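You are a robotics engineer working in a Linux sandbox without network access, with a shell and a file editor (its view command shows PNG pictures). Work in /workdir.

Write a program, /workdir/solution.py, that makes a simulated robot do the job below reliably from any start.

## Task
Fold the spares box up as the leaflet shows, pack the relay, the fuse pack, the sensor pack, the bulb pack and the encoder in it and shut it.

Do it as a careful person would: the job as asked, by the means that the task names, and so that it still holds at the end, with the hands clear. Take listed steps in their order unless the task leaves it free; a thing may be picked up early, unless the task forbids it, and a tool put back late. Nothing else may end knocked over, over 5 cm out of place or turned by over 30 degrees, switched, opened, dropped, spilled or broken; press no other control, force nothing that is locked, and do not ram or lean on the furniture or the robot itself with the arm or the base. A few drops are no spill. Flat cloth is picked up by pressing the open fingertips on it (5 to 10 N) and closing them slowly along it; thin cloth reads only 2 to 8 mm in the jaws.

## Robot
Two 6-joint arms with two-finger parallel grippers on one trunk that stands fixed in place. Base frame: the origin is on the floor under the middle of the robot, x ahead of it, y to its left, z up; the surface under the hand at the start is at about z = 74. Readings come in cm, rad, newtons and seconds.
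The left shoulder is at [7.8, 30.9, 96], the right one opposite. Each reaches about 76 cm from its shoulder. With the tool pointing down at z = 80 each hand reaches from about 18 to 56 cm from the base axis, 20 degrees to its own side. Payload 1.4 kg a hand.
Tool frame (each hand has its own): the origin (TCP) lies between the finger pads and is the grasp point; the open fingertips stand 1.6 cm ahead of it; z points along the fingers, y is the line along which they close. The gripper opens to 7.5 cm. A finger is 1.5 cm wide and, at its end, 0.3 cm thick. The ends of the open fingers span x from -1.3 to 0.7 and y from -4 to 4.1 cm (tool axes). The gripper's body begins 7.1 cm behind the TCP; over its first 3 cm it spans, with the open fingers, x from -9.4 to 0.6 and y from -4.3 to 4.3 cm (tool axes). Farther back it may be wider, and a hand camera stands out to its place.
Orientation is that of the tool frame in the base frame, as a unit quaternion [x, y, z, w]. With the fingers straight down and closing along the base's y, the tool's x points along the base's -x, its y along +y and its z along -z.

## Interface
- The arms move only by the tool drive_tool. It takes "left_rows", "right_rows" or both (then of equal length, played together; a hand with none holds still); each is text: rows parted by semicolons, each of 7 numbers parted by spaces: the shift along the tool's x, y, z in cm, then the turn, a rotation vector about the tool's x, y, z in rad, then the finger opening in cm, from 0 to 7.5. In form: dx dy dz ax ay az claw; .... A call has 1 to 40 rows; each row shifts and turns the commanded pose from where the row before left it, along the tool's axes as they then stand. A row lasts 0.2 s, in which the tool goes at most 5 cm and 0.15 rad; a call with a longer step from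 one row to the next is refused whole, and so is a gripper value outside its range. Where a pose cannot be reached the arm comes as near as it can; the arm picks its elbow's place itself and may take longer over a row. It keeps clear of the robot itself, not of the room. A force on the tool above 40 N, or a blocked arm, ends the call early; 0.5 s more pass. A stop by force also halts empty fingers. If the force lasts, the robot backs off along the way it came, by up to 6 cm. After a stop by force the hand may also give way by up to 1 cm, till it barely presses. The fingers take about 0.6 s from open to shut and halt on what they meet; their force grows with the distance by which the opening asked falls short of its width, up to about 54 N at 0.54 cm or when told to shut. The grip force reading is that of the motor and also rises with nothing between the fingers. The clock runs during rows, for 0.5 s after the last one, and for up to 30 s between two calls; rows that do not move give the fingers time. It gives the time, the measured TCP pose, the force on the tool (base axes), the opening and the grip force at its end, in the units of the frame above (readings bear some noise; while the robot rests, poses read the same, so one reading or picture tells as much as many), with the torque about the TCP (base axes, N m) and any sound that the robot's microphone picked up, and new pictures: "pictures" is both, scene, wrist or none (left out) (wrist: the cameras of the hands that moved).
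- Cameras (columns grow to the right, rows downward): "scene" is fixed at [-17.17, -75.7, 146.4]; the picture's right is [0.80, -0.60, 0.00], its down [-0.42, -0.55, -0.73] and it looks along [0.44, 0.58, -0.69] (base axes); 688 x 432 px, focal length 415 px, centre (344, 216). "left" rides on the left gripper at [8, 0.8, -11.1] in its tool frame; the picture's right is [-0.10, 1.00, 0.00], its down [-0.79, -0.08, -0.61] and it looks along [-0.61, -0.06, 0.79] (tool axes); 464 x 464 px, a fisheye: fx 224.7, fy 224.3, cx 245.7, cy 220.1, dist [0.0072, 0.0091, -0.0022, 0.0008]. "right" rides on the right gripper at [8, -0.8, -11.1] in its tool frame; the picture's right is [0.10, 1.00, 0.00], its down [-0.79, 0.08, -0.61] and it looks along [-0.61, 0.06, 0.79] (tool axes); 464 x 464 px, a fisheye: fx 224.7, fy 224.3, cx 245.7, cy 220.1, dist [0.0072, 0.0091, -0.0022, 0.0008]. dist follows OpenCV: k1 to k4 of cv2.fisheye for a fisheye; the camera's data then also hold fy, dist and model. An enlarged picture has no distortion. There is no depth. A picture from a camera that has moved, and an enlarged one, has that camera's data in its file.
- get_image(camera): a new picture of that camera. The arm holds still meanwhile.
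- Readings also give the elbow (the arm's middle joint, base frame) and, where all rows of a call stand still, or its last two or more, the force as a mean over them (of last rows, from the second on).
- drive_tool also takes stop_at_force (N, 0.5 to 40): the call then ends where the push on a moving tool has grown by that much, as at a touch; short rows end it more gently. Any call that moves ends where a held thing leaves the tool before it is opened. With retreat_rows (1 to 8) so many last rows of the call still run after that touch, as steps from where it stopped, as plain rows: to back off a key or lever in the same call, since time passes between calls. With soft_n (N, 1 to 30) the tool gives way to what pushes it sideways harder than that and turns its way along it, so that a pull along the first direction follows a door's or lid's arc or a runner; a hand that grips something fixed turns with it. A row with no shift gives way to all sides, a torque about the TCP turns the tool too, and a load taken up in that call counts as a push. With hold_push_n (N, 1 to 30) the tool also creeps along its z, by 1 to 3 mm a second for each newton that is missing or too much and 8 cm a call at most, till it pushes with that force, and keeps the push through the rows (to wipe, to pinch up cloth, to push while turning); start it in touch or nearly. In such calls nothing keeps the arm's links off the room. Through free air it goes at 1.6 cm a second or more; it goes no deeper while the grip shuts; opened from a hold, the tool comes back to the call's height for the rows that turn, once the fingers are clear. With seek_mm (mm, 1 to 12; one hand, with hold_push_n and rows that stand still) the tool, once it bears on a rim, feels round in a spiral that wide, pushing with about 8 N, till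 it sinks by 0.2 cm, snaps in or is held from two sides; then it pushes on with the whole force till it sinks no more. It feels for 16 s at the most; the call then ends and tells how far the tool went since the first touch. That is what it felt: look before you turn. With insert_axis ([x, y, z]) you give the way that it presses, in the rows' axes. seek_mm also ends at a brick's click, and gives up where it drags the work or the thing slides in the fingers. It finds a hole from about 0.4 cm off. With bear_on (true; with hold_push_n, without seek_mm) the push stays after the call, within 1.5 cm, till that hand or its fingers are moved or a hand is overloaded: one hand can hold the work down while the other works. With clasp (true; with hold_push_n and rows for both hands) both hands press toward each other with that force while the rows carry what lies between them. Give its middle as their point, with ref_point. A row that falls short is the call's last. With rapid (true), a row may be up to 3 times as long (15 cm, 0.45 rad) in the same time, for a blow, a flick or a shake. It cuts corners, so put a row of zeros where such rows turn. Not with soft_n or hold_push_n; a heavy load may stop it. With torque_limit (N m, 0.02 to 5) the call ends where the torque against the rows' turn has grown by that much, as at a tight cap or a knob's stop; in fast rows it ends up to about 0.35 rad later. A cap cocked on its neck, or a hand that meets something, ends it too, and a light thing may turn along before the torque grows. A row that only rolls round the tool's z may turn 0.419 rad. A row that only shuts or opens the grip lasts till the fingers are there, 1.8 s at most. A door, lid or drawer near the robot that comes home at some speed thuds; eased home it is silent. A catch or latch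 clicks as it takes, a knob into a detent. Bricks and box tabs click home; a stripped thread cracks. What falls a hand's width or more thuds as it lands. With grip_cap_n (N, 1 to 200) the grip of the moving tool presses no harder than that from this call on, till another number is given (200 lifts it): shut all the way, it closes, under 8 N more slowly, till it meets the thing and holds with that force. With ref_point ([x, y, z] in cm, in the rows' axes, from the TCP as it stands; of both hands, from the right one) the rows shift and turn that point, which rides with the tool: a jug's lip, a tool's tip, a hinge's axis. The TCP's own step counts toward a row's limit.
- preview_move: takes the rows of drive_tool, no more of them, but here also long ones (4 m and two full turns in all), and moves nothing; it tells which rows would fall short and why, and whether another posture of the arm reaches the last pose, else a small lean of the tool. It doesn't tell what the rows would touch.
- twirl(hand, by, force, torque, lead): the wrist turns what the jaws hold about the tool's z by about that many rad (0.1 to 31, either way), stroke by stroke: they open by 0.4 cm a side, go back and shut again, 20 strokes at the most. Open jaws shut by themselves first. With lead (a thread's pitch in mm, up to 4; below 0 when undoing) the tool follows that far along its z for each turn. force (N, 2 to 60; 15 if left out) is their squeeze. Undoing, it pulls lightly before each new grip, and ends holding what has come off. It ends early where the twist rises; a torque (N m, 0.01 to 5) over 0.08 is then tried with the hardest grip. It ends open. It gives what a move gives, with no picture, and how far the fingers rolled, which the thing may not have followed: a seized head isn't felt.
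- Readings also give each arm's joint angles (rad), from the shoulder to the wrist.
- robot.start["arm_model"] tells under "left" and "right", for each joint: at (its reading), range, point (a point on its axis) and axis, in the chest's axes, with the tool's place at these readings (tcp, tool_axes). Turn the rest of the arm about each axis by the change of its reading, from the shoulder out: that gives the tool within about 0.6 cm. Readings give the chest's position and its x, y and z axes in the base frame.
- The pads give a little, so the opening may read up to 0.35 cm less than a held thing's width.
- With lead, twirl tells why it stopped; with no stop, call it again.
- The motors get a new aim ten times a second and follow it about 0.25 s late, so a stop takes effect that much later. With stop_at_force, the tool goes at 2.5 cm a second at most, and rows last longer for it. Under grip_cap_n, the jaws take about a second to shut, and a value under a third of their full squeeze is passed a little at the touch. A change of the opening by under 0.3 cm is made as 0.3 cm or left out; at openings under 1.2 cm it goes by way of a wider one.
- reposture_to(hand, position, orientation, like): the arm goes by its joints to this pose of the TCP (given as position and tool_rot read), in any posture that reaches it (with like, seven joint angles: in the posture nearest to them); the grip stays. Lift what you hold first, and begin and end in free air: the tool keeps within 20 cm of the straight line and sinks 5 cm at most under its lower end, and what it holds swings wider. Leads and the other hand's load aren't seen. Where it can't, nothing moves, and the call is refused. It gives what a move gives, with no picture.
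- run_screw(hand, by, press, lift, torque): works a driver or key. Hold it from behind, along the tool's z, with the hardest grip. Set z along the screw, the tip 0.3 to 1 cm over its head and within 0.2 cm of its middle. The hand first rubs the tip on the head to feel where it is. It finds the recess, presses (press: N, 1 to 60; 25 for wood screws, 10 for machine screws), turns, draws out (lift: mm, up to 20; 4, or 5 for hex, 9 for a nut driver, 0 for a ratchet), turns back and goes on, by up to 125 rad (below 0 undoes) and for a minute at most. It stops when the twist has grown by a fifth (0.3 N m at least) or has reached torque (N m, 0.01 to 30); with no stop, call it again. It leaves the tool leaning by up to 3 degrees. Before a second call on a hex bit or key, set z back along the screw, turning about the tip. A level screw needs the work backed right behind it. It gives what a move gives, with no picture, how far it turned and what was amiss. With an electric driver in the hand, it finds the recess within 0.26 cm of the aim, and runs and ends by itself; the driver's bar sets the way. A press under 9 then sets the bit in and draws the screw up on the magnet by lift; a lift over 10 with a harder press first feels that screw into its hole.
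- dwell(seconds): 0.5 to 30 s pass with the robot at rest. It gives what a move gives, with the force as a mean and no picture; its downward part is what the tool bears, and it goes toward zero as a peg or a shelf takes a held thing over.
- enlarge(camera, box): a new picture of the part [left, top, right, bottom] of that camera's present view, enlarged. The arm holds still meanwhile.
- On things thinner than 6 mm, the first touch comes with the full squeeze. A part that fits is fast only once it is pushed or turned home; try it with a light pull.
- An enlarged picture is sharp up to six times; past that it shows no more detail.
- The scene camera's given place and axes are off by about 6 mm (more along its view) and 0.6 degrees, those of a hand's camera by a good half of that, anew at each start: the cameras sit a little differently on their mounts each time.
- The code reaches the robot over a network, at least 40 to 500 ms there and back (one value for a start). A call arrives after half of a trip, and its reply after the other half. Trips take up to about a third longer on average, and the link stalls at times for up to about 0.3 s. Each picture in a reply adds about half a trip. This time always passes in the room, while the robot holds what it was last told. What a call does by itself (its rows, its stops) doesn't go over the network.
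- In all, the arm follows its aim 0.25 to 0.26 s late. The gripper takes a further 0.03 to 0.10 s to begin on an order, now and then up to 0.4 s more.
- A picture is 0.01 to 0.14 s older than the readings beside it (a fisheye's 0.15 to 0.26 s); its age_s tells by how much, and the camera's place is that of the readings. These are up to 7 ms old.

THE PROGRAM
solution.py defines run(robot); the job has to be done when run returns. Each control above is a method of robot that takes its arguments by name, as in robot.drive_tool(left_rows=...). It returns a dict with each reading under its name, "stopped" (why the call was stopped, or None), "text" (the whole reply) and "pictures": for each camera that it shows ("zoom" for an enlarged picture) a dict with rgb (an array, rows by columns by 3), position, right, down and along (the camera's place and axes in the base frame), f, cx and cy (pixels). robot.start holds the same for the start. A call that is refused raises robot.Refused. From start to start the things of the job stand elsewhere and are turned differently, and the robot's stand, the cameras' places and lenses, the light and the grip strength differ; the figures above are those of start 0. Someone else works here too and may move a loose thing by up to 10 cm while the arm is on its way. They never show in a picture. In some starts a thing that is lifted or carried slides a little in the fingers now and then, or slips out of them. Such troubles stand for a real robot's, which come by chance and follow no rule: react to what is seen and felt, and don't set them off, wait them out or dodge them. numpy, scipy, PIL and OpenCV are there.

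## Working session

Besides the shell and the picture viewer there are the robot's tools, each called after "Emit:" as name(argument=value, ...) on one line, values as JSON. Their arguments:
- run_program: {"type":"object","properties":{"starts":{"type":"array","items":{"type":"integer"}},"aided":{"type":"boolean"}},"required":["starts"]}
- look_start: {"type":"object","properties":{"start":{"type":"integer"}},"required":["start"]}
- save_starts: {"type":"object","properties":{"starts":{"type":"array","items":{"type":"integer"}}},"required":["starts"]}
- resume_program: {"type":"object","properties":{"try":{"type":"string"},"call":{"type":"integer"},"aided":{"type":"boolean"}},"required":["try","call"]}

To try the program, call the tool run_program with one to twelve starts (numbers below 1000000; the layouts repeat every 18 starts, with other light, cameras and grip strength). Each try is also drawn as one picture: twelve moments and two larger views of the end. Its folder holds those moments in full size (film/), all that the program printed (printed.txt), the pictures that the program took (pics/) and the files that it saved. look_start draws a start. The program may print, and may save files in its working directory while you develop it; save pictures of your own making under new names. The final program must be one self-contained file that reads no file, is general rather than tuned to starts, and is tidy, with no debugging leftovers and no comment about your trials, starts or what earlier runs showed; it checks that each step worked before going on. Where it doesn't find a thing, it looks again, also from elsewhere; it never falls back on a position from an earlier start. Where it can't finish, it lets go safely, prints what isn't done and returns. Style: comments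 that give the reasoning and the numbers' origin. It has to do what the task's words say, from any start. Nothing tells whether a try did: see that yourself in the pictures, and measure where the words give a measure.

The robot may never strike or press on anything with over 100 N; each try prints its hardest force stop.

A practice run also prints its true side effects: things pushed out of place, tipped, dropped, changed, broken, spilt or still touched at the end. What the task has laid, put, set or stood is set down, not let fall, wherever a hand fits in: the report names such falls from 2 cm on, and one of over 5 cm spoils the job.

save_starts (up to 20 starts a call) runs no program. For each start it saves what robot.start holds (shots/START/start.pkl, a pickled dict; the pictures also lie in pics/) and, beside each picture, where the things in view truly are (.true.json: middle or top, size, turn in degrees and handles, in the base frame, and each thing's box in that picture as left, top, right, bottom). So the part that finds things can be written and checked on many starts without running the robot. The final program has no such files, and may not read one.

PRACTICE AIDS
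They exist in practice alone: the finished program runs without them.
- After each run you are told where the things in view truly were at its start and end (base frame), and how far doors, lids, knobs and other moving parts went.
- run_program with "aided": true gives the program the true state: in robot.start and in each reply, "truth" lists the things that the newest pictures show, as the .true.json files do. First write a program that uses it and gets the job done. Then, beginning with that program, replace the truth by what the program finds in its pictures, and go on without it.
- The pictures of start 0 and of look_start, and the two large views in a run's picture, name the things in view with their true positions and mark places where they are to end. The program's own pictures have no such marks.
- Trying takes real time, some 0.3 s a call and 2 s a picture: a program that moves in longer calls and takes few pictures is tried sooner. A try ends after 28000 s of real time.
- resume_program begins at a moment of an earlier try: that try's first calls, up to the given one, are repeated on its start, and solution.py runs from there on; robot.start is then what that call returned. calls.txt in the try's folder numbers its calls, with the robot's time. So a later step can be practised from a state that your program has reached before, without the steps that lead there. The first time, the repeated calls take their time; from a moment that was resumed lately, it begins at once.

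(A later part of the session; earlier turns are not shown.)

View /tmp/sc0.png

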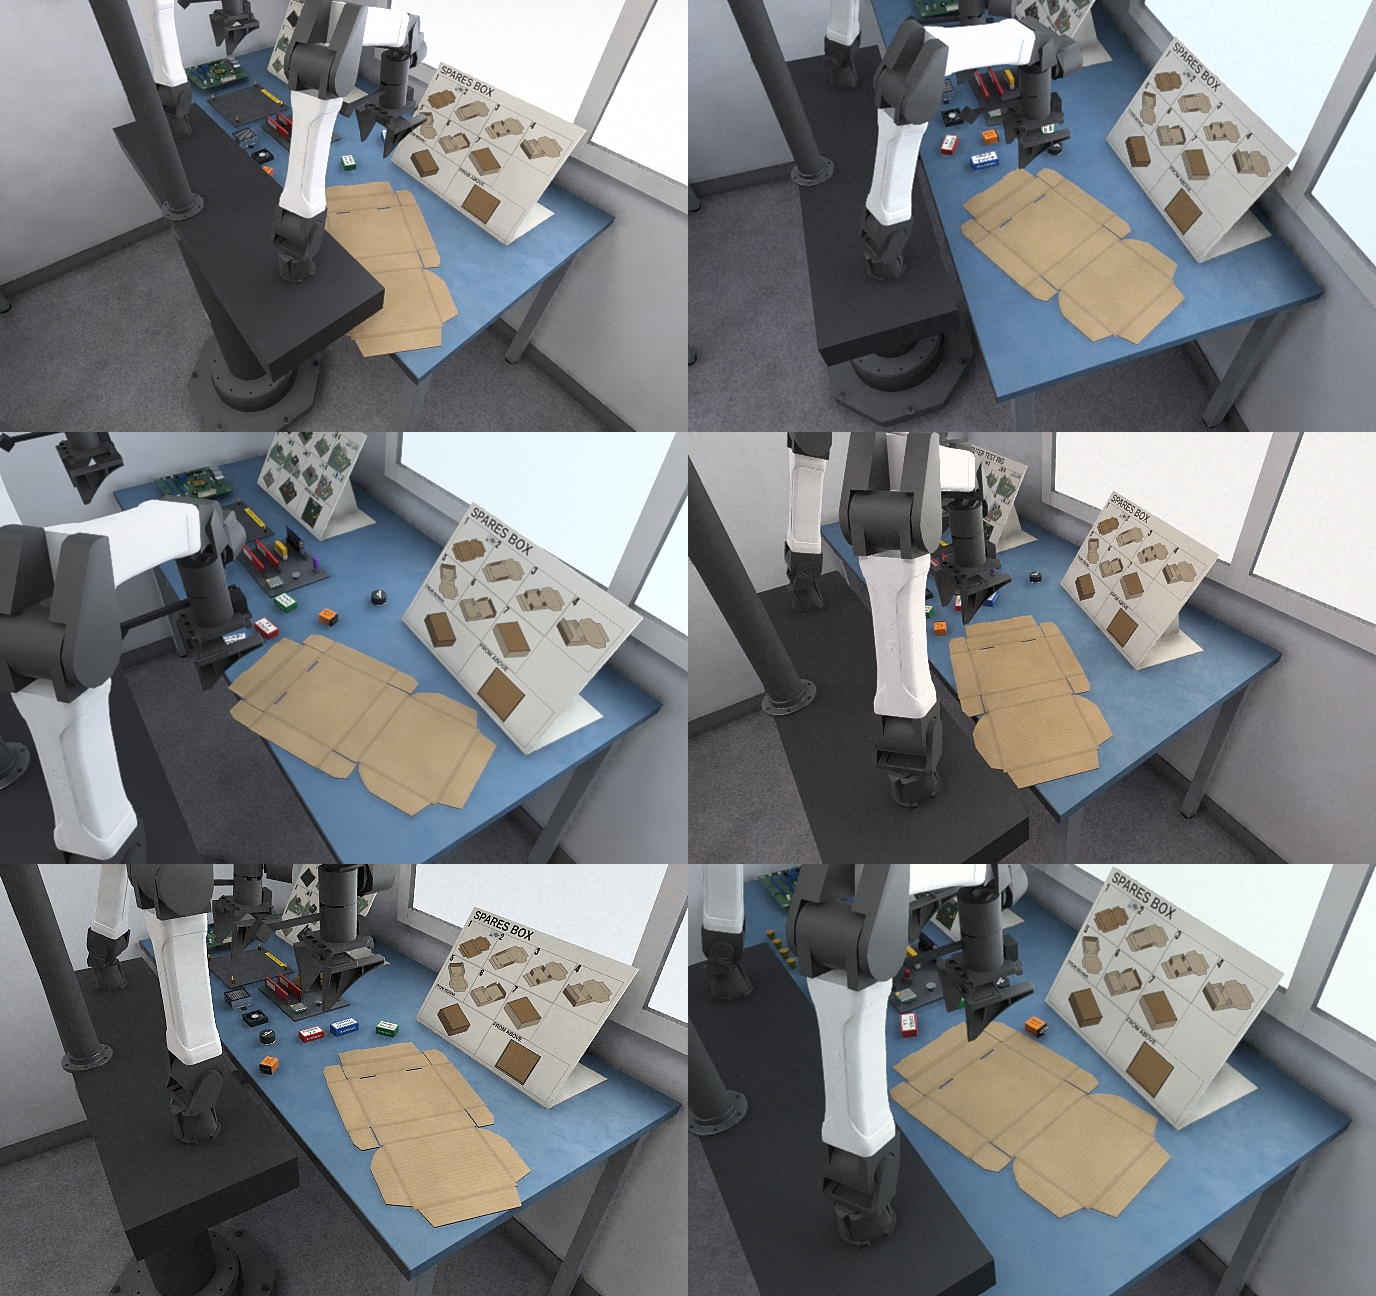

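View /tmp/sc1.png

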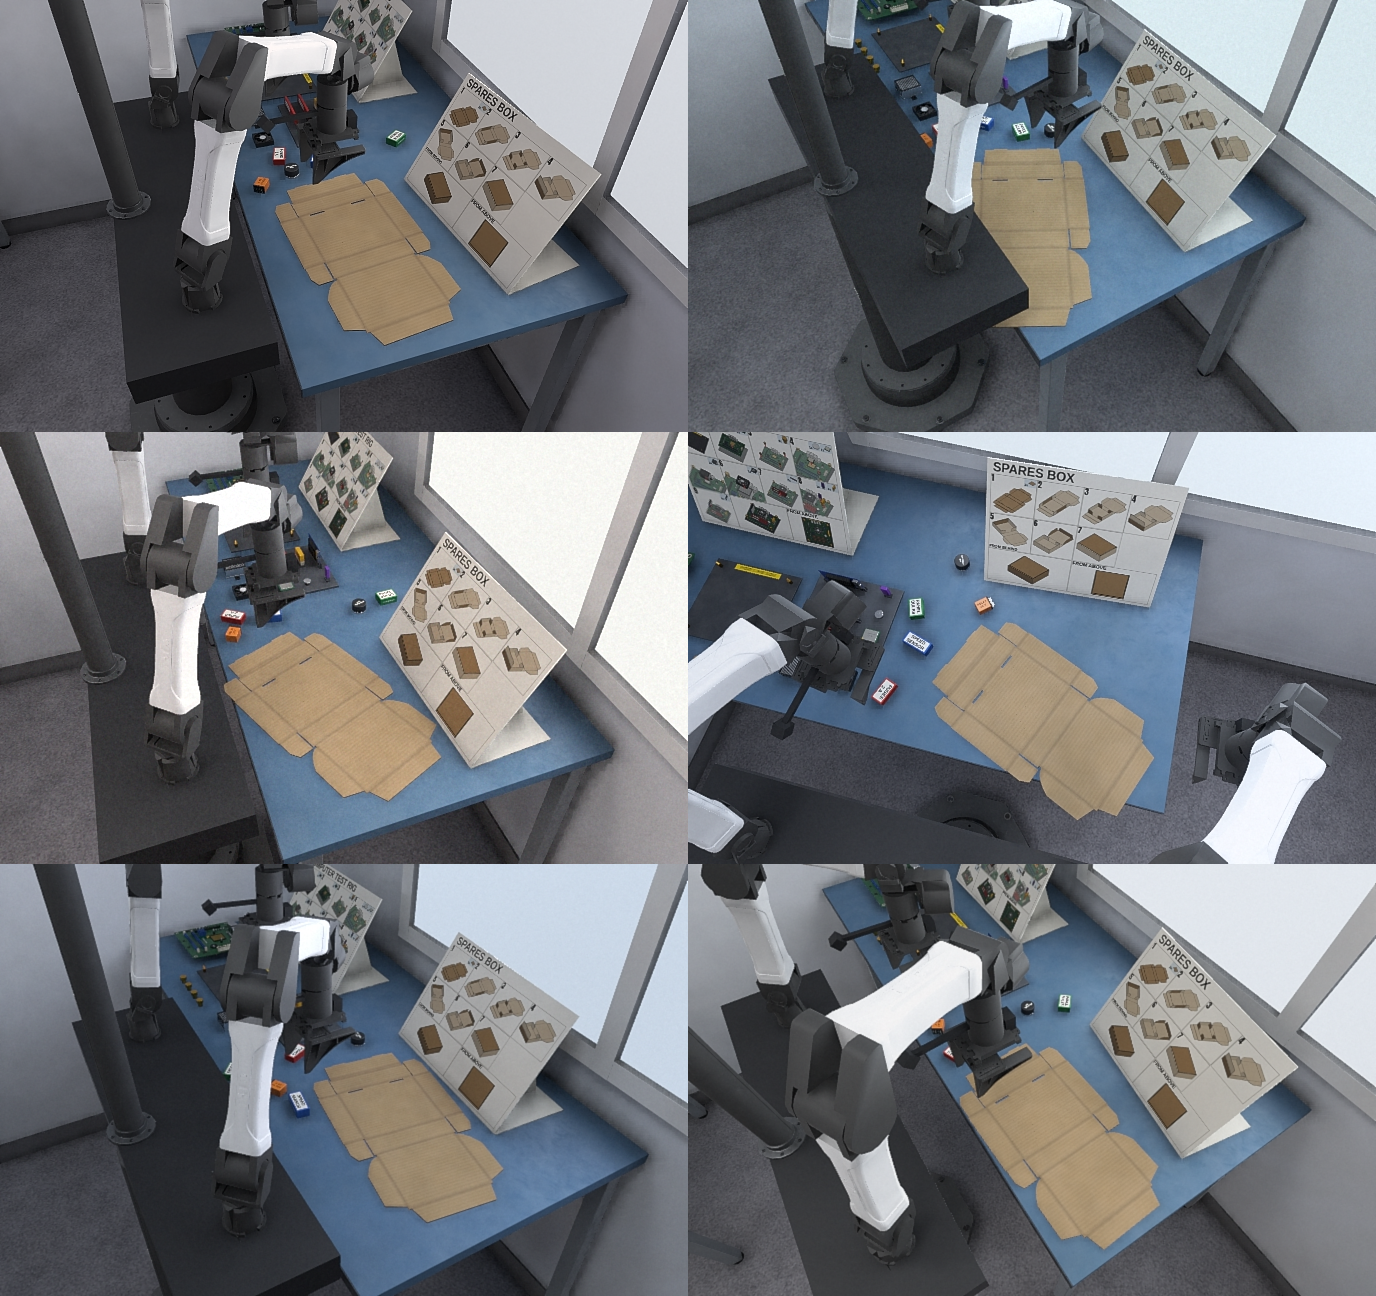

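View /tmp/sc2.png

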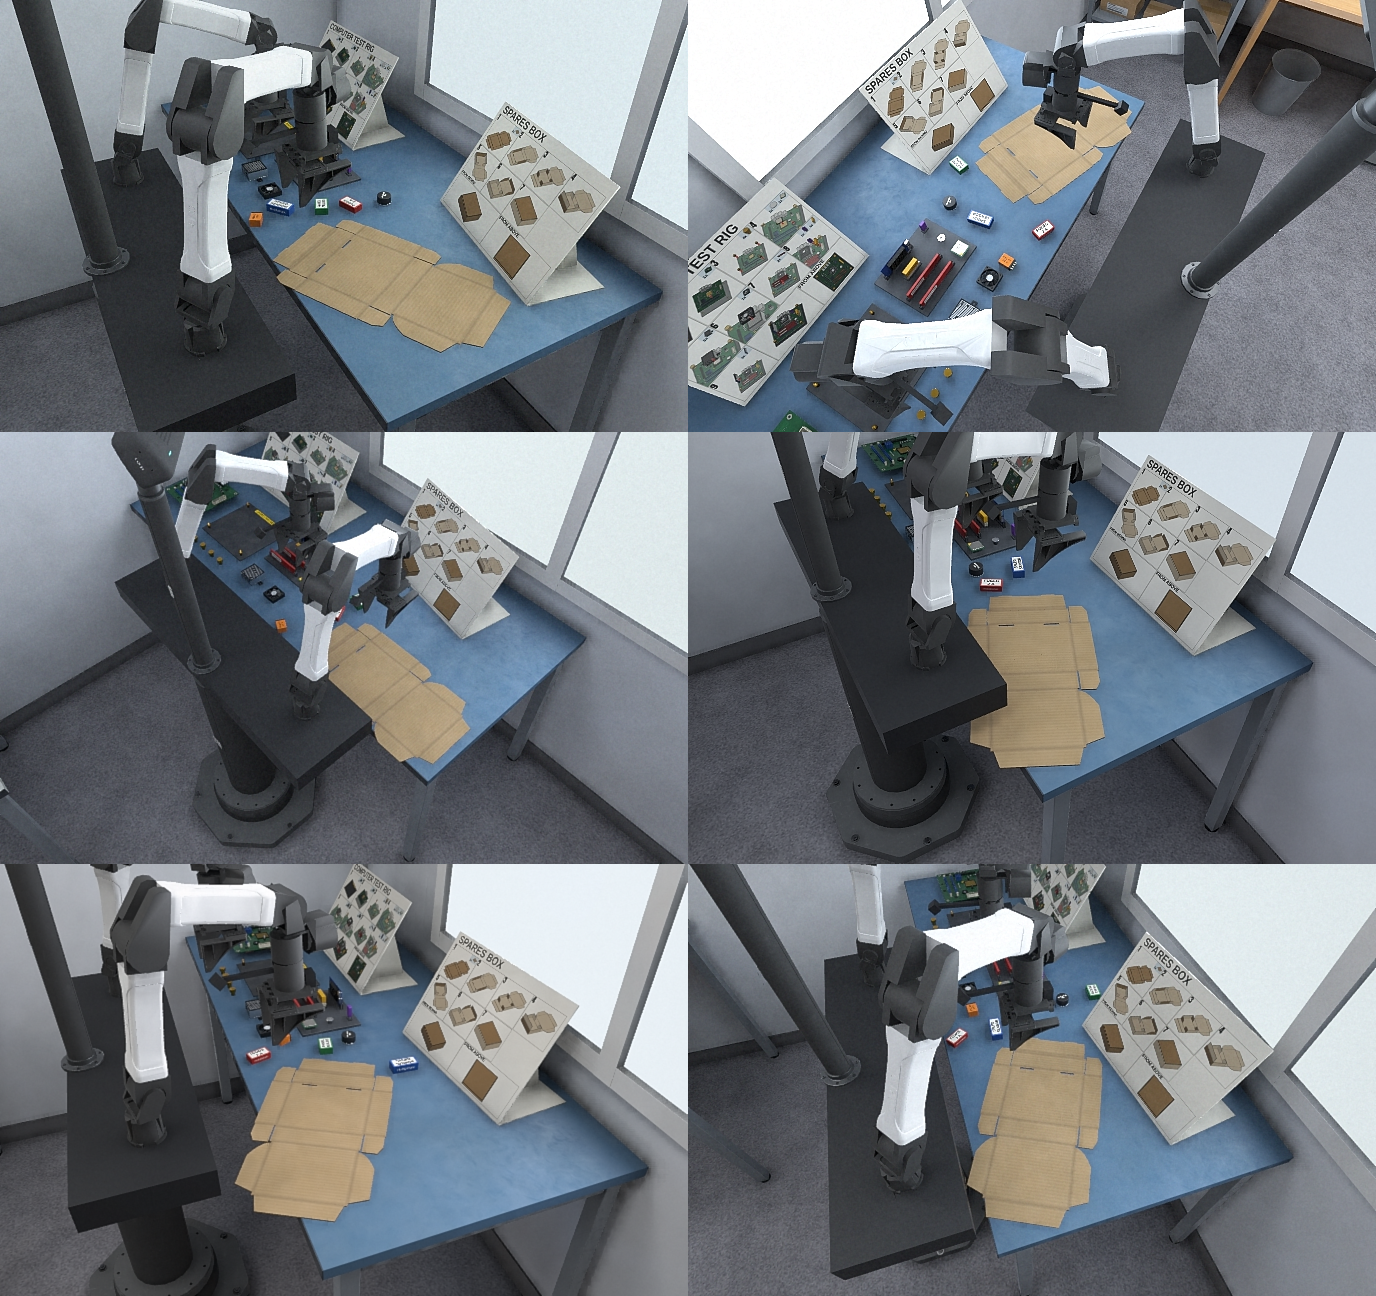

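```bash
cd /workdir; cat > solution.py <<'E'
def run(robot):
    print(robot.start.get('truth'))
    for box in ([295,20,505,180],[295,45,400,125],[390,50,500,130],[295,85,400,165],[240,185,470,395],[240,185,380,300],[320,260,470,395]):
        r=robot.enlarge(camera='scene',box=box)
        print(r['text'], r['pictures']['zoom']['rgb'].shape, {k:v for k,v in r['pictures']['zoom'].items() if k!='rgb'})
E
```

```text
(no output)
```

Emit:
run_program(starts=[9], aided=true)

```text
start 9: the program ran to its end; ended at 1 s after 7 calls; force stops 0; side effects: none; picture: runs/002_start9/film.png
truly, at the start (base frame, cm): spares box middle [45.8, -9.4, 74.1], turned 157.0 degrees; relay middle [65.9, 4.5, 75.1], turned -47.0 degrees; spares box inside top [45.7, -9.6, 74.3], turned 157.0 degrees; fuse pack middle [39.6, 20.5, 74.9], turned 161.0 degrees; sensor pack middle [52.5, 16.9, 75.1], turned -106.0 degrees; bulb pack middle [61.1, 20.3, 75.0], turned -158.0 degrees; encoder middle [76.1, 13.2, 75.2], turned -155.0 degrees; spares box lid flap middle [34.0, -37.3, 74.1], turned to 0.0 degrees (shut 90.0, open 0.0); processor fan middle [40.1, 31.0, 74.7], turned -90.0 degrees; spares box right front ear middle [38.8, 5.2, 74.1], turned to -0.0 degrees (shut 90.0, open 0.0); processor middle [51.1, 28.2, 76.0], turned -90.0 degrees; spares box left lid wing middle [47.8, -33.0, 74.1], turned to 0.0 degrees (shut 90.0, open 0.0); spares box lid middle [37.7, -28.4, 74.1], turned to 0.0 degrees (shut 90.0, open 0.0); heat sink middle [40.1, 42.0, 75.5], turned -90.0 degrees; coin cell middle [57.1, 28.2, 76.0], turned -90.0 degrees; red memory module middle [50.4, 39.2, 76.4], turned -90.0 degrees
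truly, at the end (base frame, cm): spares box middle [45.8, -9.4, 74.1], turned 157.0 degrees; relay middle [65.9, 4.5, 75.1], turned -47.0 degrees; spares box inside top [45.7, -9.6, 74.3], turned 157.0 degrees; fuse pack middle [39.6, 20.5, 74.9], turned 161.0 degrees; sensor pack middle [52.5, 16.9, 75.1], turned -106.0 degrees; bulb pack middle [61.1, 20.3, 75.0], turned -158.0 degrees; encoder middle [76.1, 13.2, 75.2], turned -155.0 degrees; spares box lid flap middle [34.0, -37.3, 74.1], turned to 0.0 degrees (shut 90.0, open 0.0); processor fan middle [40.1, 31.0, 74.7], turned -90.0 degrees; spares box right front ear middle [38.8, 5.2, 74.1], turned to -0.0 degrees (shut 90.0, open 0.0); processor middle [51.1, 28.2, 76.0], turned -90.0 degrees; spares box left lid wing middle [47.8, -33.0, 74.1], turned to 0.0 degrees (shut 90.0, open 0.0); spares box lid middle [37.7, -28.4, 74.1], turned to 0.0 degrees (shut 90.0, open 0.0); heat sink middle [40.1, 42.0, 75.5], turned -90.0 degrees; coin cell middle [57.1, 28.2, 76.0], turned -90.0 degrees; red memory module middle [50.4, 39.2, 76.4], turned -90.0 degrees
truly, parts that move: spares box lid flap turns from 90 (shut) to 0 (open) degrees: 0 at the start, 0 to 0 on the way, 0 at the end; spares box right front ear turns from 90 (shut) to 0 (open) degrees: -0 at the start, -0 to -0 on the way, -0 at the end; spares box left lid wing turns from 90 (shut) to 0 (open) degrees: 0 at the start, 0 to 0 on the way, 0 at the end; spares box lid turns from 90 (shut) to 0 (open) degrees: 0 at the start, 0 to 0 on the way, 0 at the end
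': 0.0, 'shut_open': [90.0, 0.0]}, {'name': 'heat sink', 'centre': [40.1, 42.0, 75.5], 'size': [8.6, 5.6, 3.0], 'yaw': -90.0, 'tilt': 0, 'foot_top_z': [74.0, 77.0]}, {'name': 'coin cell', 'centre': [57.1, 28.2, 76.0], 'size': [2.0, 2.0, 0.3], 'yaw': -90.0, 'tilt': 0, 'foot_top_z': [75.8, 76.1]}, {'name': 'red memory module', 'centre': [50.4, 39.2, 76.4], 'size': [13.3, 0.6, 3.2], 'yaw': -90.0, 'tilt': 0, 'foot_top_z': [74.8, 78.0]}]
2.70 times; it has an f, cx and cy of its own (432, 688, 3) {'position': array([ 23.23, -18.29, 175.2 ]), 'right': array([ 0.2519, -0.9678,  0.    ]), 'down': array([-0.9142, -0.238 , -0.3281]), 'along': array([ 0.3175,  0.0827, -0.9446]), 'f': 1201.2, 'cx': 192.8, 'cy': 529.2, 'age_s': 0.051}
5.40 times; it has an f, cx and cy of its own (432, 688, 3) {'position': array([ 23.23, -18.29, 175.2 ]), 'right': array([ 0.2519, -0.9678,  0.    ]), 'down': array([-0.9142, -0.238 , -0.3281]), 'along': array([ 0.3175,  0.0827, -0.9446]), 'f': 2402.4, 'cx': 325.1, 'cy': 923.4, 'age_s': 0.05}
5.40 times; it has an f, cx and cy of its own (432, 688, 3) {'position': array([ 23.23, -18.29, 175.2 ]), 'right': array([ 0.2519, -0.9678,  0.    ]), 'down': array([-0.9142, -0.238 , -0.3281]), 'along': array([ 0.3175,  0.0827, -0.9446]), 'f': 2402.4, 'cx': -201.4, 'cy': 896.4, 'age_s': 0.05}
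5.40 times; it has an f, cx and cy of its own (432, 688, 3) {'position': array([ 23.23, -18.29, 175.2 ]), 'right': array([ 0.2519, -0.9678,  0.    ]), 'down': array([-0.9142, -0.238 , -0.3281]), 'along': array([ 0.3175,  0.0827, -0.9446]), 'f': 2402.4, 'cx': 325.1, 'cy': 707.4, 'age_s': 0.049}
2.06 times; it has an f, cx and cy of its own (432, 688, 3) {'position': array([ 23.23, -18.29, 175.2 ]), 'right': array([ 0.2519, -0.9678,  0.    ]), 'down': array([-0.9142, -0.238 , -0.3281]), 'along': array([ 0.3175,  0.0827, -0.9446]), 'f': 915.2, 'cx': 321.4, 'cy': 63.8, 'age_s': 0.039}
3.76 times; it has an f, cx and cy of its own (432, 688, 3) {'position': array([ 23.23, -18.29, 175.2 ]), 'right': array([ 0.2519, -0.9678,  0.    ]), 'down': array([-0.9142, -0.238 , -0.3281]), 'along': array([ 0.3175,  0.0827, -0.9446]), 'f': 1671.2, 'cx': 471.7, 'cy': 116.5, 'age_s': 0.052}
3.20 times; it has an f, cx and cy of its own (432, 688, 3) {'position': array([ 23.23, -18.29, 175.2 ]), 'right': array([ 0.2519, -0.9678,  0.    ]), 'down': array([-0.9142, -0.238 , -0.3281]), 'along': array([ 0.3175,  0.0827, -0.9446]), 'f': 1423.6, 'cx': 180.8, 'cy': -140.8, 'age_s': 0.028}
```

```bash
cd /workdir; ls -R runs/002_start9; cat runs/002_start9/calls.txt; python3 - <<'E'
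from PIL import Image
import glob
f=sorted(glob.glob('runs/002_start9/pics/*zoom.png'));print(f)
W=Image.new('RGB',(688*2,432*2))
for i in range(4): W.paste(Image.open(f[i]),((i%2)*688,(i//2)*432))
W.save('/tmp/a.png')
W=Image.new('RGB',(688*2,432*2))
for i in range(3): W.paste(Image.open(f[4+i]),((i%2)*688,(i//2)*432))
W.save('/tmp/b.png')
E
```

```text
runs/002_start9:
calls.txt
film
film.png
pics
printed.txt
solution.py

runs/002_start9/film:
00_0s.png
01_0s.png
02_0s.png
03_0s.png
04_0s.png
05_0s.png
06_1s.png
07_1s.png
08_1s.png
09_1s.png
10_1s.png
11_1s.png

runs/002_start9/pics:
000_left.json
000_left.png
000_right.json
000_right.png
000_scene.json
000_scene.png
001_zoom.json
001_zoom.png
002_zoom.json
002_zoom.png
003_zoom.json
003_zoom.png
004_zoom.json
004_zoom.png
005_zoom.json
005_zoom.png
006_zoom.json
006_zoom.png
007_zoom.json
007_zoom.png
1 0.1 s enlarge
2 0.3 s enlarge
3 0.5 s enlarge
4 0.7 s enlarge
5 0.9 s enlarge
6 1.1 s enlarge
7 1.3 s enlarge
['runs/002_start9/pics/001_zoom.png', 'runs/002_start9/pics/002_zoom.png', 'runs/002_start9/pics/003_zoom.png', 'runs/002_start9/pics/004_zoom.png', 'runs/002_start9/pics/005_zoom.png', 'runs/002_start9/pics/006_zoom.png', 'runs/002_start9/pics/007_zoom.png']
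```

View /tmp/a.png

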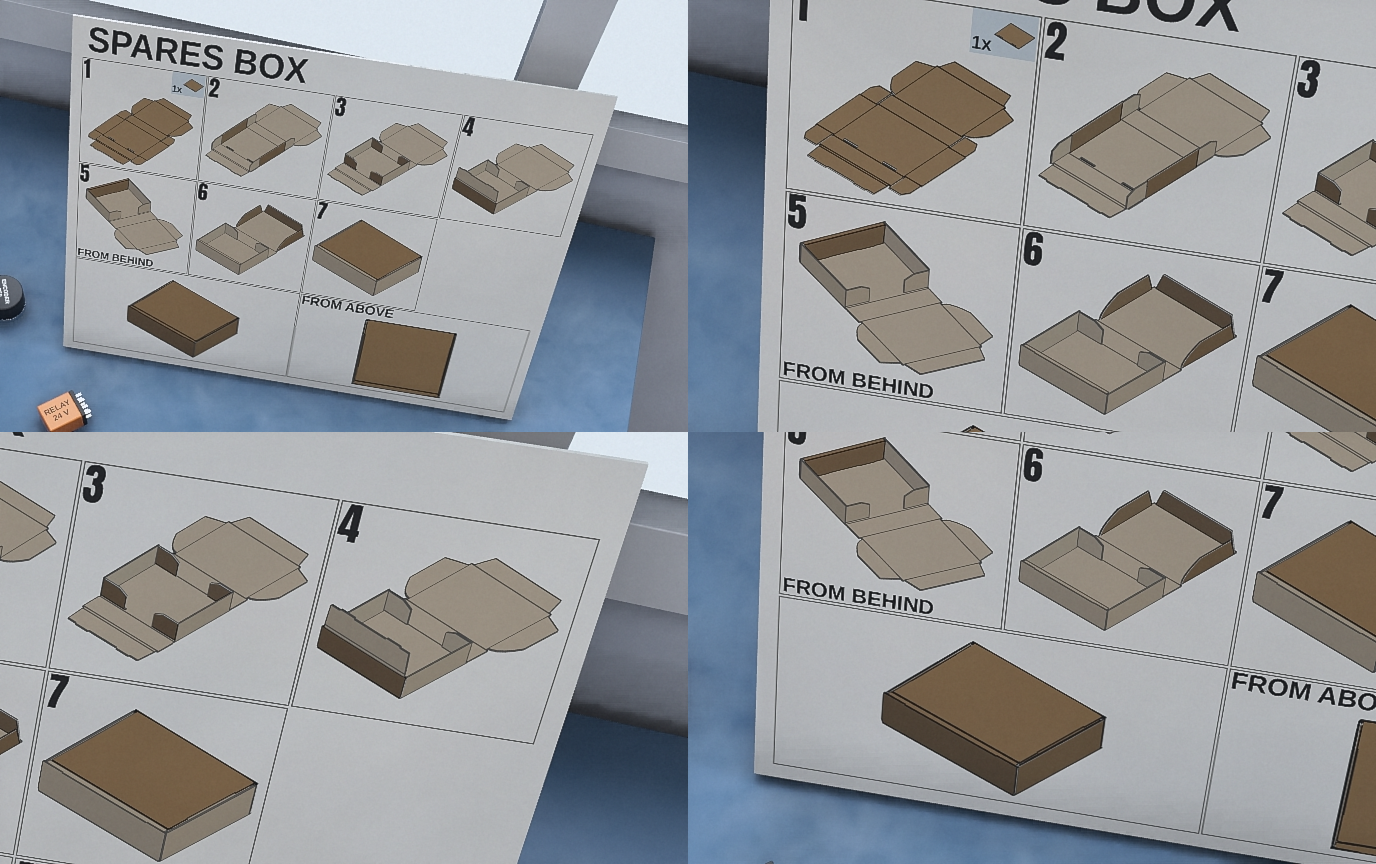

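View /tmp/b.png

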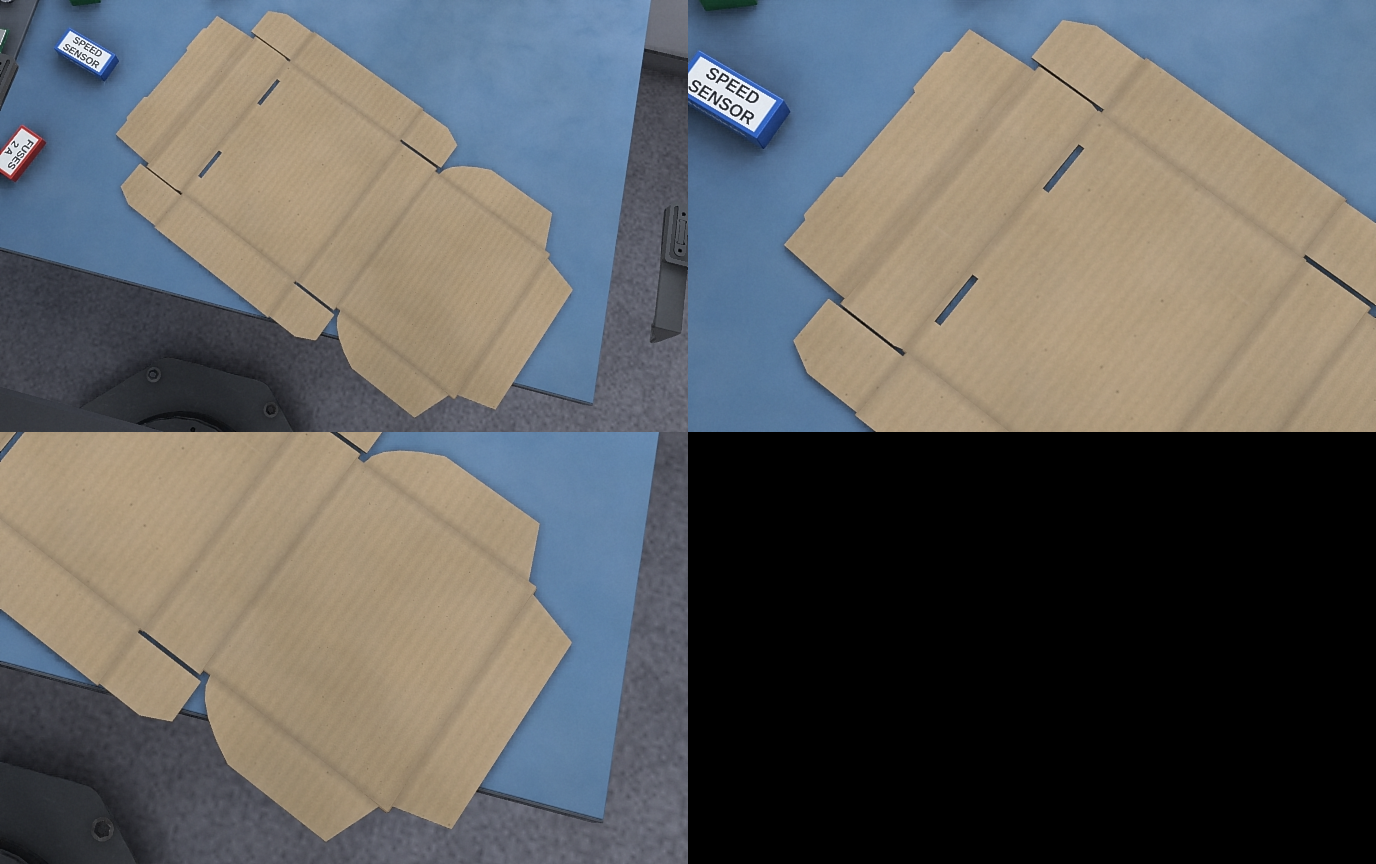

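View /workdir/runs/002_start9/film.png

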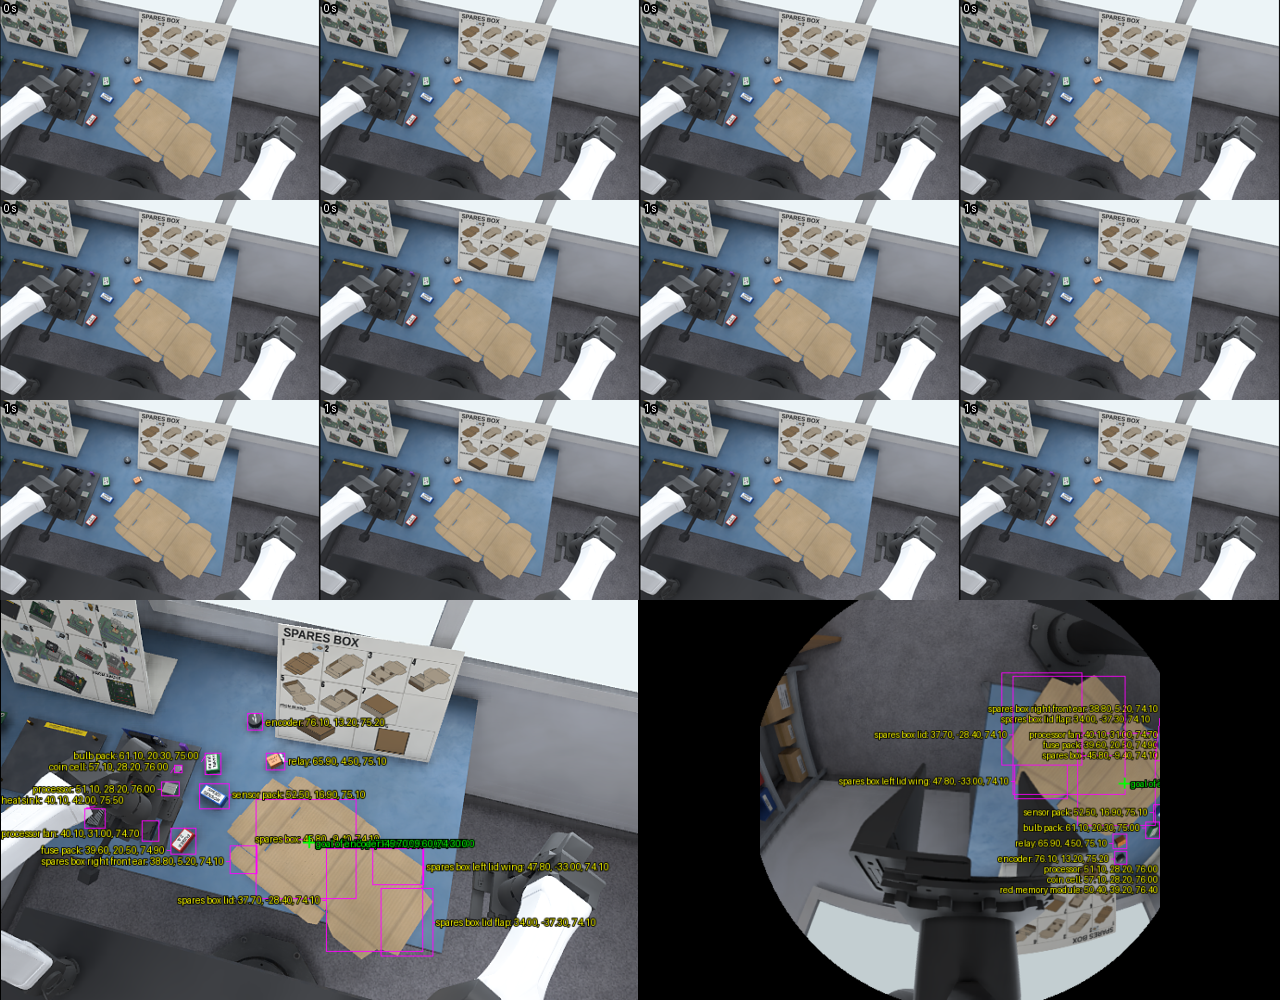

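```bash
cd /workdir; mkdir -p tools; cat > tools/geo0.py <<'E'
import json,numpy as np,cv2
# hinge data in box frame, averaged over starts
acc={}
for s in range(18):
    T={}
    for c in ['scene','left','right']:
        for t in json.load(open(f'shots/{s}/pics/000_{c}.true.json'))['things']: T[t['name']]=t
    b=T['spares box']; a=np.radians(b['yaw']); R=np.array([[np.cos(a),np.sin(a)],[-np.sin(a),np.cos(a)]])
    for k,t in T.items():
        if 'pivot' in t:
            f=lambda p:R@(np.array(p[:2])-b['centre'][:2])
            acc.setdefault(k,[]).append(np.r_[f(t['pivot']),f(t['centre']),R@np.array(t['axis'][:2]),f(t['handles'][0]) if 'handles' in t else [0,0],t['shut_open']])
for k,v in acc.items(): print(k,len(v),np.round(np.mean(v,0),2))
E
python3 tools/geo0.py
python3 - <<'E'
import json,numpy as np,cv2
out=np.zeros((1300,800,3),np.uint8)
a=np.radians(157);C=np.array([45.8,-9.4])
S=22
U,V=np.meshgrid((np.arange(800)-400)/S,(np.arange(1300)-480)/S)
P=np.stack([C[0]+U*np.cos(a)-V*np.sin(a),C[1]+U*np.sin(a)+V*np.cos(a),U*0+74.3],-1)
for n in (5,6,7):
    c=json.load(open(f'runs/002_start9/pics/00{n}_zoom.json'));im=cv2.imread(f'runs/002_start9/pics/00{n}_zoom.png')
    d=P-c['position'];z=d@c['along'];x=c['cx']+c['f']*(d@c['right'])/z;y=c['cy']+c['f']*(d@c['down'])/z
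    r=cv2.remap(im,x.astype('f4'),y.astype('f4'),cv2.INTER_CUBIC);m=(x>0)&(x<687)&(y>0)&(y<431);out[m]=r[m]
for u in range(-15,16,5): cv2.line(out,(400+u*S,0),(400+u*S,12),(0,0,255));cv2.putText(out,str(u),(400+u*S,25),0,.4,(0,0,255))
for v in range(-20,36,5): cv2.line(out,(0,480+v*S),(12,480+v*S),(0,0,255));cv2.putText(out,str(v),(14,480+v*S),0,.4,(0,0,255))
cv2.imwrite('/tmp/a.png',out)
E
```

```text
spares box front wall 13 [ 1.000e-02 -8.160e+00  2.000e-02 -1.058e+01 -1.000e+00 -0.000e+00
  0.000e+00  0.000e+00  9.000e+01  0.000e+00]
spares box wall top 9 [ 3.000e-02 -1.294e+01  2.000e-02 -1.329e+01 -1.000e+00 -0.000e+00
  0.000e+00  0.000e+00  9.000e+01  0.000e+00]
spares box inner wall 9 [ 1.000e-02 -1.363e+01 -0.000e+00 -1.600e+01 -1.000e+00 -0.000e+00
  2.000e-02 -1.756e+01  9.000e+01  0.000e+00]
spares box left front ear 4 [-12.1   -7.82 -12.05 -10.73  -1.    -0.   -11.05 -13.03  90.     0.  ]
spares box left side 4 [-9.640e+00  1.000e-02 -1.206e+01  3.000e-02  0.000e+00  1.000e+00
  0.000e+00  0.000e+00  9.000e+01  0.000e+00]
spares box right front ear 16 [ 12.15  -7.79  12.07 -10.72  -1.    -0.    11.66 -12.97  90.     0.  ]
spares box right side 15 [ 9.670e+00  3.000e-02  1.208e+01  2.000e-02  0.000e+00 -1.000e+00
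  0.000e+00  0.000e+00  9.000e+01  0.000e+00]
spares box back wall 14 [-1.000e-02  8.160e+00 -1.000e-02  1.058e+01  1.000e+00  0.000e+00
  0.000e+00  0.000e+00  9.000e+01  0.000e+00]
spares box right back ear 10 [12.11  7.85 12.02 10.57  1.    0.   11.57 12.61 90.    0.  ]
spares box right lid wing 5 [ 9.14 20.66 10.96 20.99  0.   -1.   12.33 22.08 90.    0.  ]
spares box lid flap 1 [-7.000e-02  2.832e+01 -4.000e-02  3.029e+01  1.000e+00  0.000e+00
 -1.000e-02  3.150e+01  9.000e+01  0.000e+00]
spares box left lid wing 1 [ -9.2   20.65 -11.06  20.94  -0.     1.   -12.42  22.1   90.     0.  ]
spares box lid 2 [-5.000e-02  1.301e+01  0.000e+00  2.065e+01  1.000e+00  0.000e+00
  0.000e+00  0.000e+00  9.000e+01  0.000e+00]
spares box left back ear 2 [-12.17   7.79 -12.06  10.49   1.     0.   -11.14  12.54  90.     0.  ]
```

View /tmp/a.png

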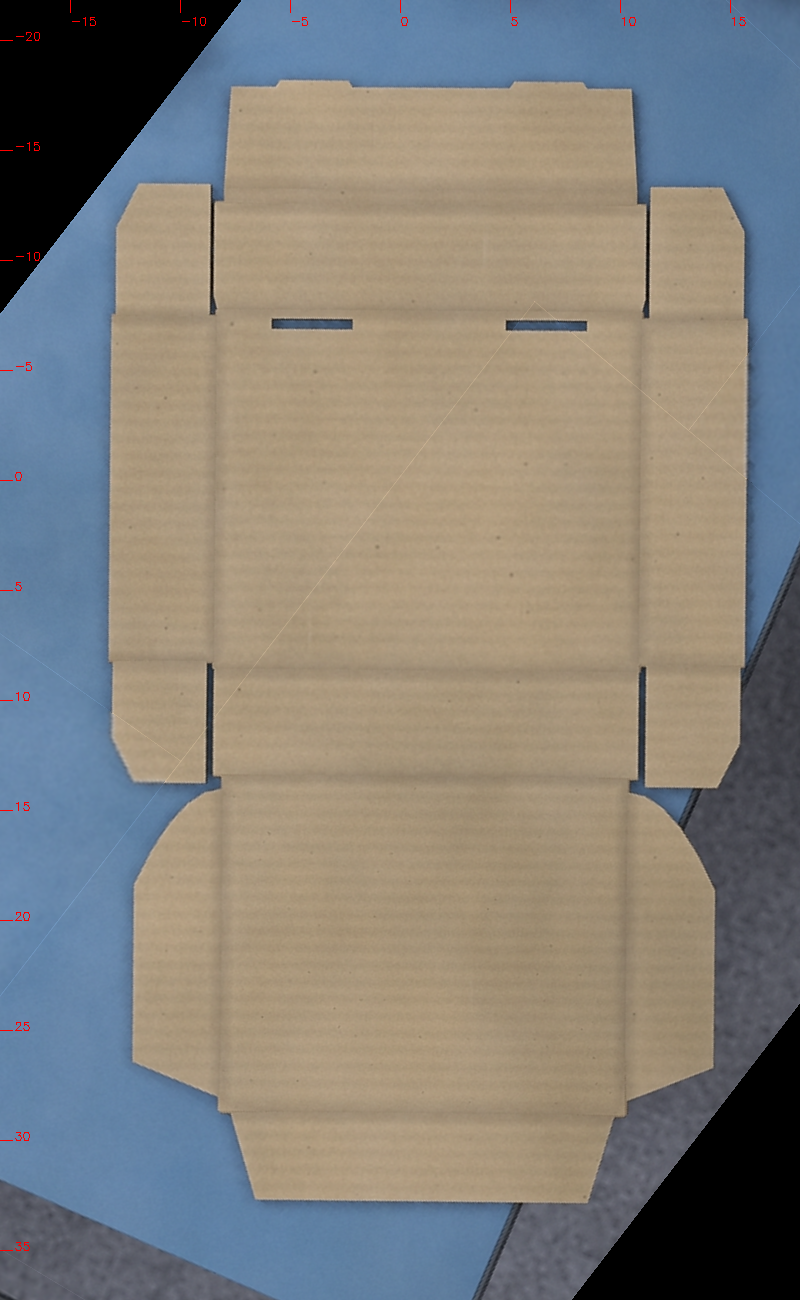

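```bash
cd /workdir; cat > solution.py <<'E'
import numpy as np, time
from scipy.spatial.transform import Rotation as Rot
def show(r,h,tag=''):
    print(tag,r['time_s'],r[h+'_position'],np.round(Rot.from_quat(r[h+'_tool_rot']).as_matrix()[:,2],3),r[h+'_force'],r[h+'_opening'],r['stopped'])
def run(robot):
    r=robot.start
    show(r,'right')
    r=robot.drive_tool(right_rows='0 0 0 0 0 0 7.5'); show(r,'right','zero'); print(r['text']); print(r.keys())
    r=robot.drive_tool(right_rows='0 0 2 0 0 0 7.5;0 0 2 0 0 0 7.5'); show(r,'right','dn4')
    for i in range(3):
        r=robot.drive_tool(right_rows='0 0 0 0 0 0 7.5'); show(r,'right','zero')
    for i in range(8):
        r=robot.drive_tool(right_rows='0.1 0 0 0 0 0 7.5'); show(r,'right','x.1')
    for i in range(8):
        r=robot.drive_tool(right_rows='0 0.1 0 0 0 0 7.5'); show(r,'right','y.1')
    for i in range(8):
        r=robot.drive_tool(right_rows='0 0 -0.1 0 0 0 7.5'); show(r,'right','z-.1')
    for i in range(8):
        r=robot.drive_tool(right_rows='0 0 0.1 0 0 0 7.5'); show(r,'right','z+.1')
    for d in ('3 0 0','-3 0 0','0 3 0','0 -3 0','0 0 -3','0 0 3'):
        r=robot.drive_tool(right_rows=d+' 0 0 0 7.5'); show(r,'right',d)
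        r=robot.dwell(seconds=1); show(r,'right','  dwell')
    print(robot.preview_move(right_rows='-30 0 0 0 0 0 7.5')['text'])
    def zoom(r):
        c=robot.start['pictures']['scene']
        R=Rot.from_quat(r['right_tool_rot']).as_matrix()
        d=np.array(r['right_position'])+R@[-2,0,-6]-c['position'];z=d@c['along']
        x=c['cx']+c['f']*(d@c['right'])/z;y=c['cy']+c['f']*(d@c['down'])/z
        w=14*c['f']/z
        robot.enlarge(camera='scene',box=[int(x-w*1.2),int(y-w*.8),int(x+w*1.2),int(y+w*.8)])
    zoom(r)
    r=robot.drive_tool(right_rows='0 0 0 0 0 0 0',pictures='wrist'); show(r,'right','shut');zoom(r)
    r=robot.drive_tool(right_rows=';'.join(['0 0 0 0 0 0.15 0']*6)); show(r,'right','roll');zoom(r)
    r=robot.drive_tool(right_rows='0 0 0 0 0 0 7.5',pictures='wrist'); show(r,'right','open');zoom(r)
    r=robot.drive_tool(right_rows=';'.join(['0 0 0 0 0 -0.15 7.5']*14)); show(r,'right','roll');zoom(r)
    r=robot.drive_tool(right_rows='0 0 0 0 0 0 0'); show(r,'right','shut');zoom(r)
    print(r['text'])
E
```

```text
(no output)
```

Emit:
run_program(starts=[6])

```text
start 6: the program ran to its end; ended at 52 s after 61 calls; force stops 0; side effects: none; picture: runs/003_start6/film.png
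truly, at the start (base frame, cm): spares box middle [41.3, -9.2, 74.1], turned -175.0 degrees; relay middle [25.2, 11.3, 75.1], turned -124.0 degrees; spares box inside top [41.4, -9.4, 74.3], turned -175.0 degrees; fuse pack middle [32.4, 21.8, 74.9], turned -107.0 degrees; sensor pack middle [41.8, 17.6, 75.1], turned -118.0 degrees; bulb pack middle [64.5, 19.7, 75.0], turned 35.0 degrees; encoder middle [33.7, 14.4, 75.2], turned -2.0 degrees; spares box right side middle [29.3, -10.2, 74.1], turned to 0.0 degrees (shut 90.0, open 0.0); processor fan middle [30.1, 31.0, 74.7], turned -90.0 degrees; processor middle [41.1, 28.2, 76.0], turned -90.0 degrees; spares box right back ear middle [30.2, -20.7, 74.1], turned to 0.0 degrees (shut 90.0, open 0.0); spares box right front ear middle [28.4, 0.5, 74.1], turned to -0.0 degrees (shut 90.0, open 0.0); spares box back wall middle [42.2, -19.7, 74.1], turned to -0.0 degrees (shut 90.0, open 0.0); red memory module middle [40.4, 39.2, 76.4], turned -90.0 degrees; coin cell middle [47.1, 28.2, 76.0], turned -90.0 degrees; spares box front wall middle [40.4, 1.3, 74.1], turned to -0.0 degrees (shut 90.0, open 0.0)
truly, at the end (base frame, cm): spares box middle [41.3, -9.2, 74.1], turned -175.0 degrees; relay middle [25.2, 11.3, 75.1], turned -124.0 degrees; spares box inside top [41.4, -9.4, 74.3], turned -175.0 degrees; fuse pack middle [32.4, 21.8, 74.9], turned -107.0 degrees; sensor pack middle [41.8, 17.6, 75.1], turned -118.0 degrees; bulb pack middle [64.5, 19.7, 75.0], turned 35.0 degrees; encoder middle [33.7, 14.4, 75.2], turned -2.0 degrees; spares box right side middle [29.3, -10.2, 74.1], turned to 0.0 degrees (shut 90.0, open 0.0); spares box right back ear middle [30.2, -20.7, 74.1], turned to 0.0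 degrees (shut 90.0, open 0.0); spares box right front ear middle [28.4, 0.5, 74.1], turned to -0.0 degrees (shut 90.0, open 0.0); processor fan middle [30.1, 31.0, 74.7], turned -90.0 degrees; processor middle [41.1, 28.2, 76.0], turned -90.0 degrees; spares box front wall middle [40.4, 1.3, 74.1], turned to -0.0 degrees (shut 90.0, open 0.0); spares box back wall middle [42.2, -19.7, 74.1], turned to -0.0 degrees (shut 90.0, open 0.0); spares box wall top middle [40.2, 4.1, 74.1], turned to -0.0 degrees (shut 90.0, open 0.0); red memory module middle [40.4, 39.2, 76.4], turned -90.0 degrees
truly, parts that move: spares box right side turns from 90 (shut) to 0 (open) degrees: 0 at the start, 0 to 0 on the way, 0 at the end; spares box right back ear turns from 90 (shut) to 0 (open) degrees: 0 at the start, 0 to 0 on the way, 0 at the end; spares box right front ear turns from 90 (shut) to 0 (open) degrees: -0 at the start, -0 to -0 on the way, -0 at the end; spares box back wall turns from 90 (shut) to 0 (open) degrees: -0 at the start, -0 to -0 on the way, -0 at the end; spares box front wall turns from 90 (shut) to 0 (open) degrees: -0 at the start, -0 to -0 on the way, -0 at the end; spares box wall top turns from 90 (shut) to 0 (open) degrees: -0 at the start, -0 to -0 on the way, -0 at the end; spares box inner wall turns from 90 (shut) to 0 (open) degrees: 0 at the start, 0 to 0 on the way, 0 at the end
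+.1 28.3 [31.01, -9.5, 91.53] [ 0.006  0.016 -1.   ] [0.2, -0.4, 1.3] 7.49 None
3 0 0 29.1 [28.0, -9.57, 90.96] [-0.012  0.004 -1.   ] [6.8, 4.5, 1.6] 7.49 None
  dwell 30.6 [27.98, -9.57, 90.97] [-0.012  0.004 -1.   ] [4.7, 1.7, 0.5] 7.49 None
-3 0 0 31.4 [30.62, -9.41, 91.19] [ 0.004  0.016 -1.   ] [-7.5, -3.7, -2.3] 7.49 None
  dwell 32.9 [30.67, -9.38, 91.19] [ 0.006  0.016 -1.   ] [-5.5, -2.1, -0.2] 7.49 None
0 3 0 33.7 [30.81, -6.64, 91.16] [ 0.006  0.016 -1.   ] [-6.2, -6.5, -3.6] 7.49 None
  dwell 35.3 [30.83, -6.6, 91.16] [ 0.006  0.018 -1.   ] [-4.3, -4.2, -1.9] 7.49 None
0 -3 0 36.0 [30.82, -9.23, 90.7] [-0.012  0.006 -1.   ] [7.5, 5.9, 0.1] 7.49 None
  dwell 37.6 [30.8, -9.26, 90.69] [-0.012  0.004 -1.   ] [3.3, 3.8, -0.5] 7.49 None
0 0 -3 38.3 [30.6, -9.47, 93.46] [-0.018 -0.    -1.   ] [-2.0, -1.1, -4.7] 7.49 None
  dwell 39.9 [30.63, -9.47, 93.46] [-0.016  0.002 -1.   ] [-0.2, -0.2, -1.5] 7.49 None
0 0 3 40.6 [30.96, -9.3, 91.55] [ 0.006  0.018 -1.   ] [0.8, 3.1, 1.4] 7.49 None
  dwell 42.2 [30.86, -9.37, 91.45] [ 0.004  0.014 -1.   ] [0.8, 1.1, 1.1] 7.49 None
right hand would fall short: row 1 (row 1: joint 4 at its end (1 is at the shoulder); short by 14.3 cm and 0.0 rad; no clear posture reaches the last pose from here)
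shut 43.5 [30.81, -9.38, 91.31] [ 0.004  0.014 -1.   ] [0.1, 0.7, 0.8] 0.0 None
roll 45.4 [30.79, -9.34, 91.0] [-0.006  0.005 -1.   ] [6.6, 2.9, 0.4] 0.0 None
open 46.7 [30.7, -9.39, 91.0] [-0.008  0.006 -1.   ] [2.5, 2.5, -0.4] 7.49 None
roll 50.3 [31.02, -9.35, 91.21] [-0.002  0.011 -1.   ] [2.3, 2.3, 1.0] 7.49 None
shut 51.6 [30.91, -9.48, 91.01] [-0.004  0.007 -1.   ] [2.8, 1.5, -0.5] 0.0 None
time_s: 51.6
left_position: [30.67, 24.99, 95.07]
left_tool_rot: [0.001, 1.0, 0.003, 0.001]
left_force: [-0.4, 0.1, 0.5]
left_mean force: [0.06, 0.05, -0.01]
left_wrist_torque: [0.02, -0.02, 0.0]
left_opening: 7.49
left_gripper_force: 0.1
left_joint angles: [0.175, 0.094, 0.0, 1.843, 1.204, 1.578, 0.173]
left_elbow: [10.4, 29.19, 122.3]
right_position: [30.91, -9.48, 91.01]
right_tool_rot: [-0.563, 0.827, 0.004, 0.0]
right_force: [2.8, 1.5, -0.5]
right_mean force: [3.08, 2.21, 0.33]
right_wrist_torque: [0.0, 0.04, -0.04]
right_opening: 0.0
right_gripper_force: 40.9
right_joint angles: [0.744, 0.37, 0.0, 1.663, 1.107, 1.562, -0.452]
right_elbow: [14.5, -22.2, 120.6]
right joints allow a turn about the tool's z of: [2.618, -1.571]
chest position: [-0.02, -0.01, 96.01]
chest axes: [[1.0, 0.0, 0.0], [0.0, 1.0, 0.0], [0.0, 0.0, 1.0]]
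```

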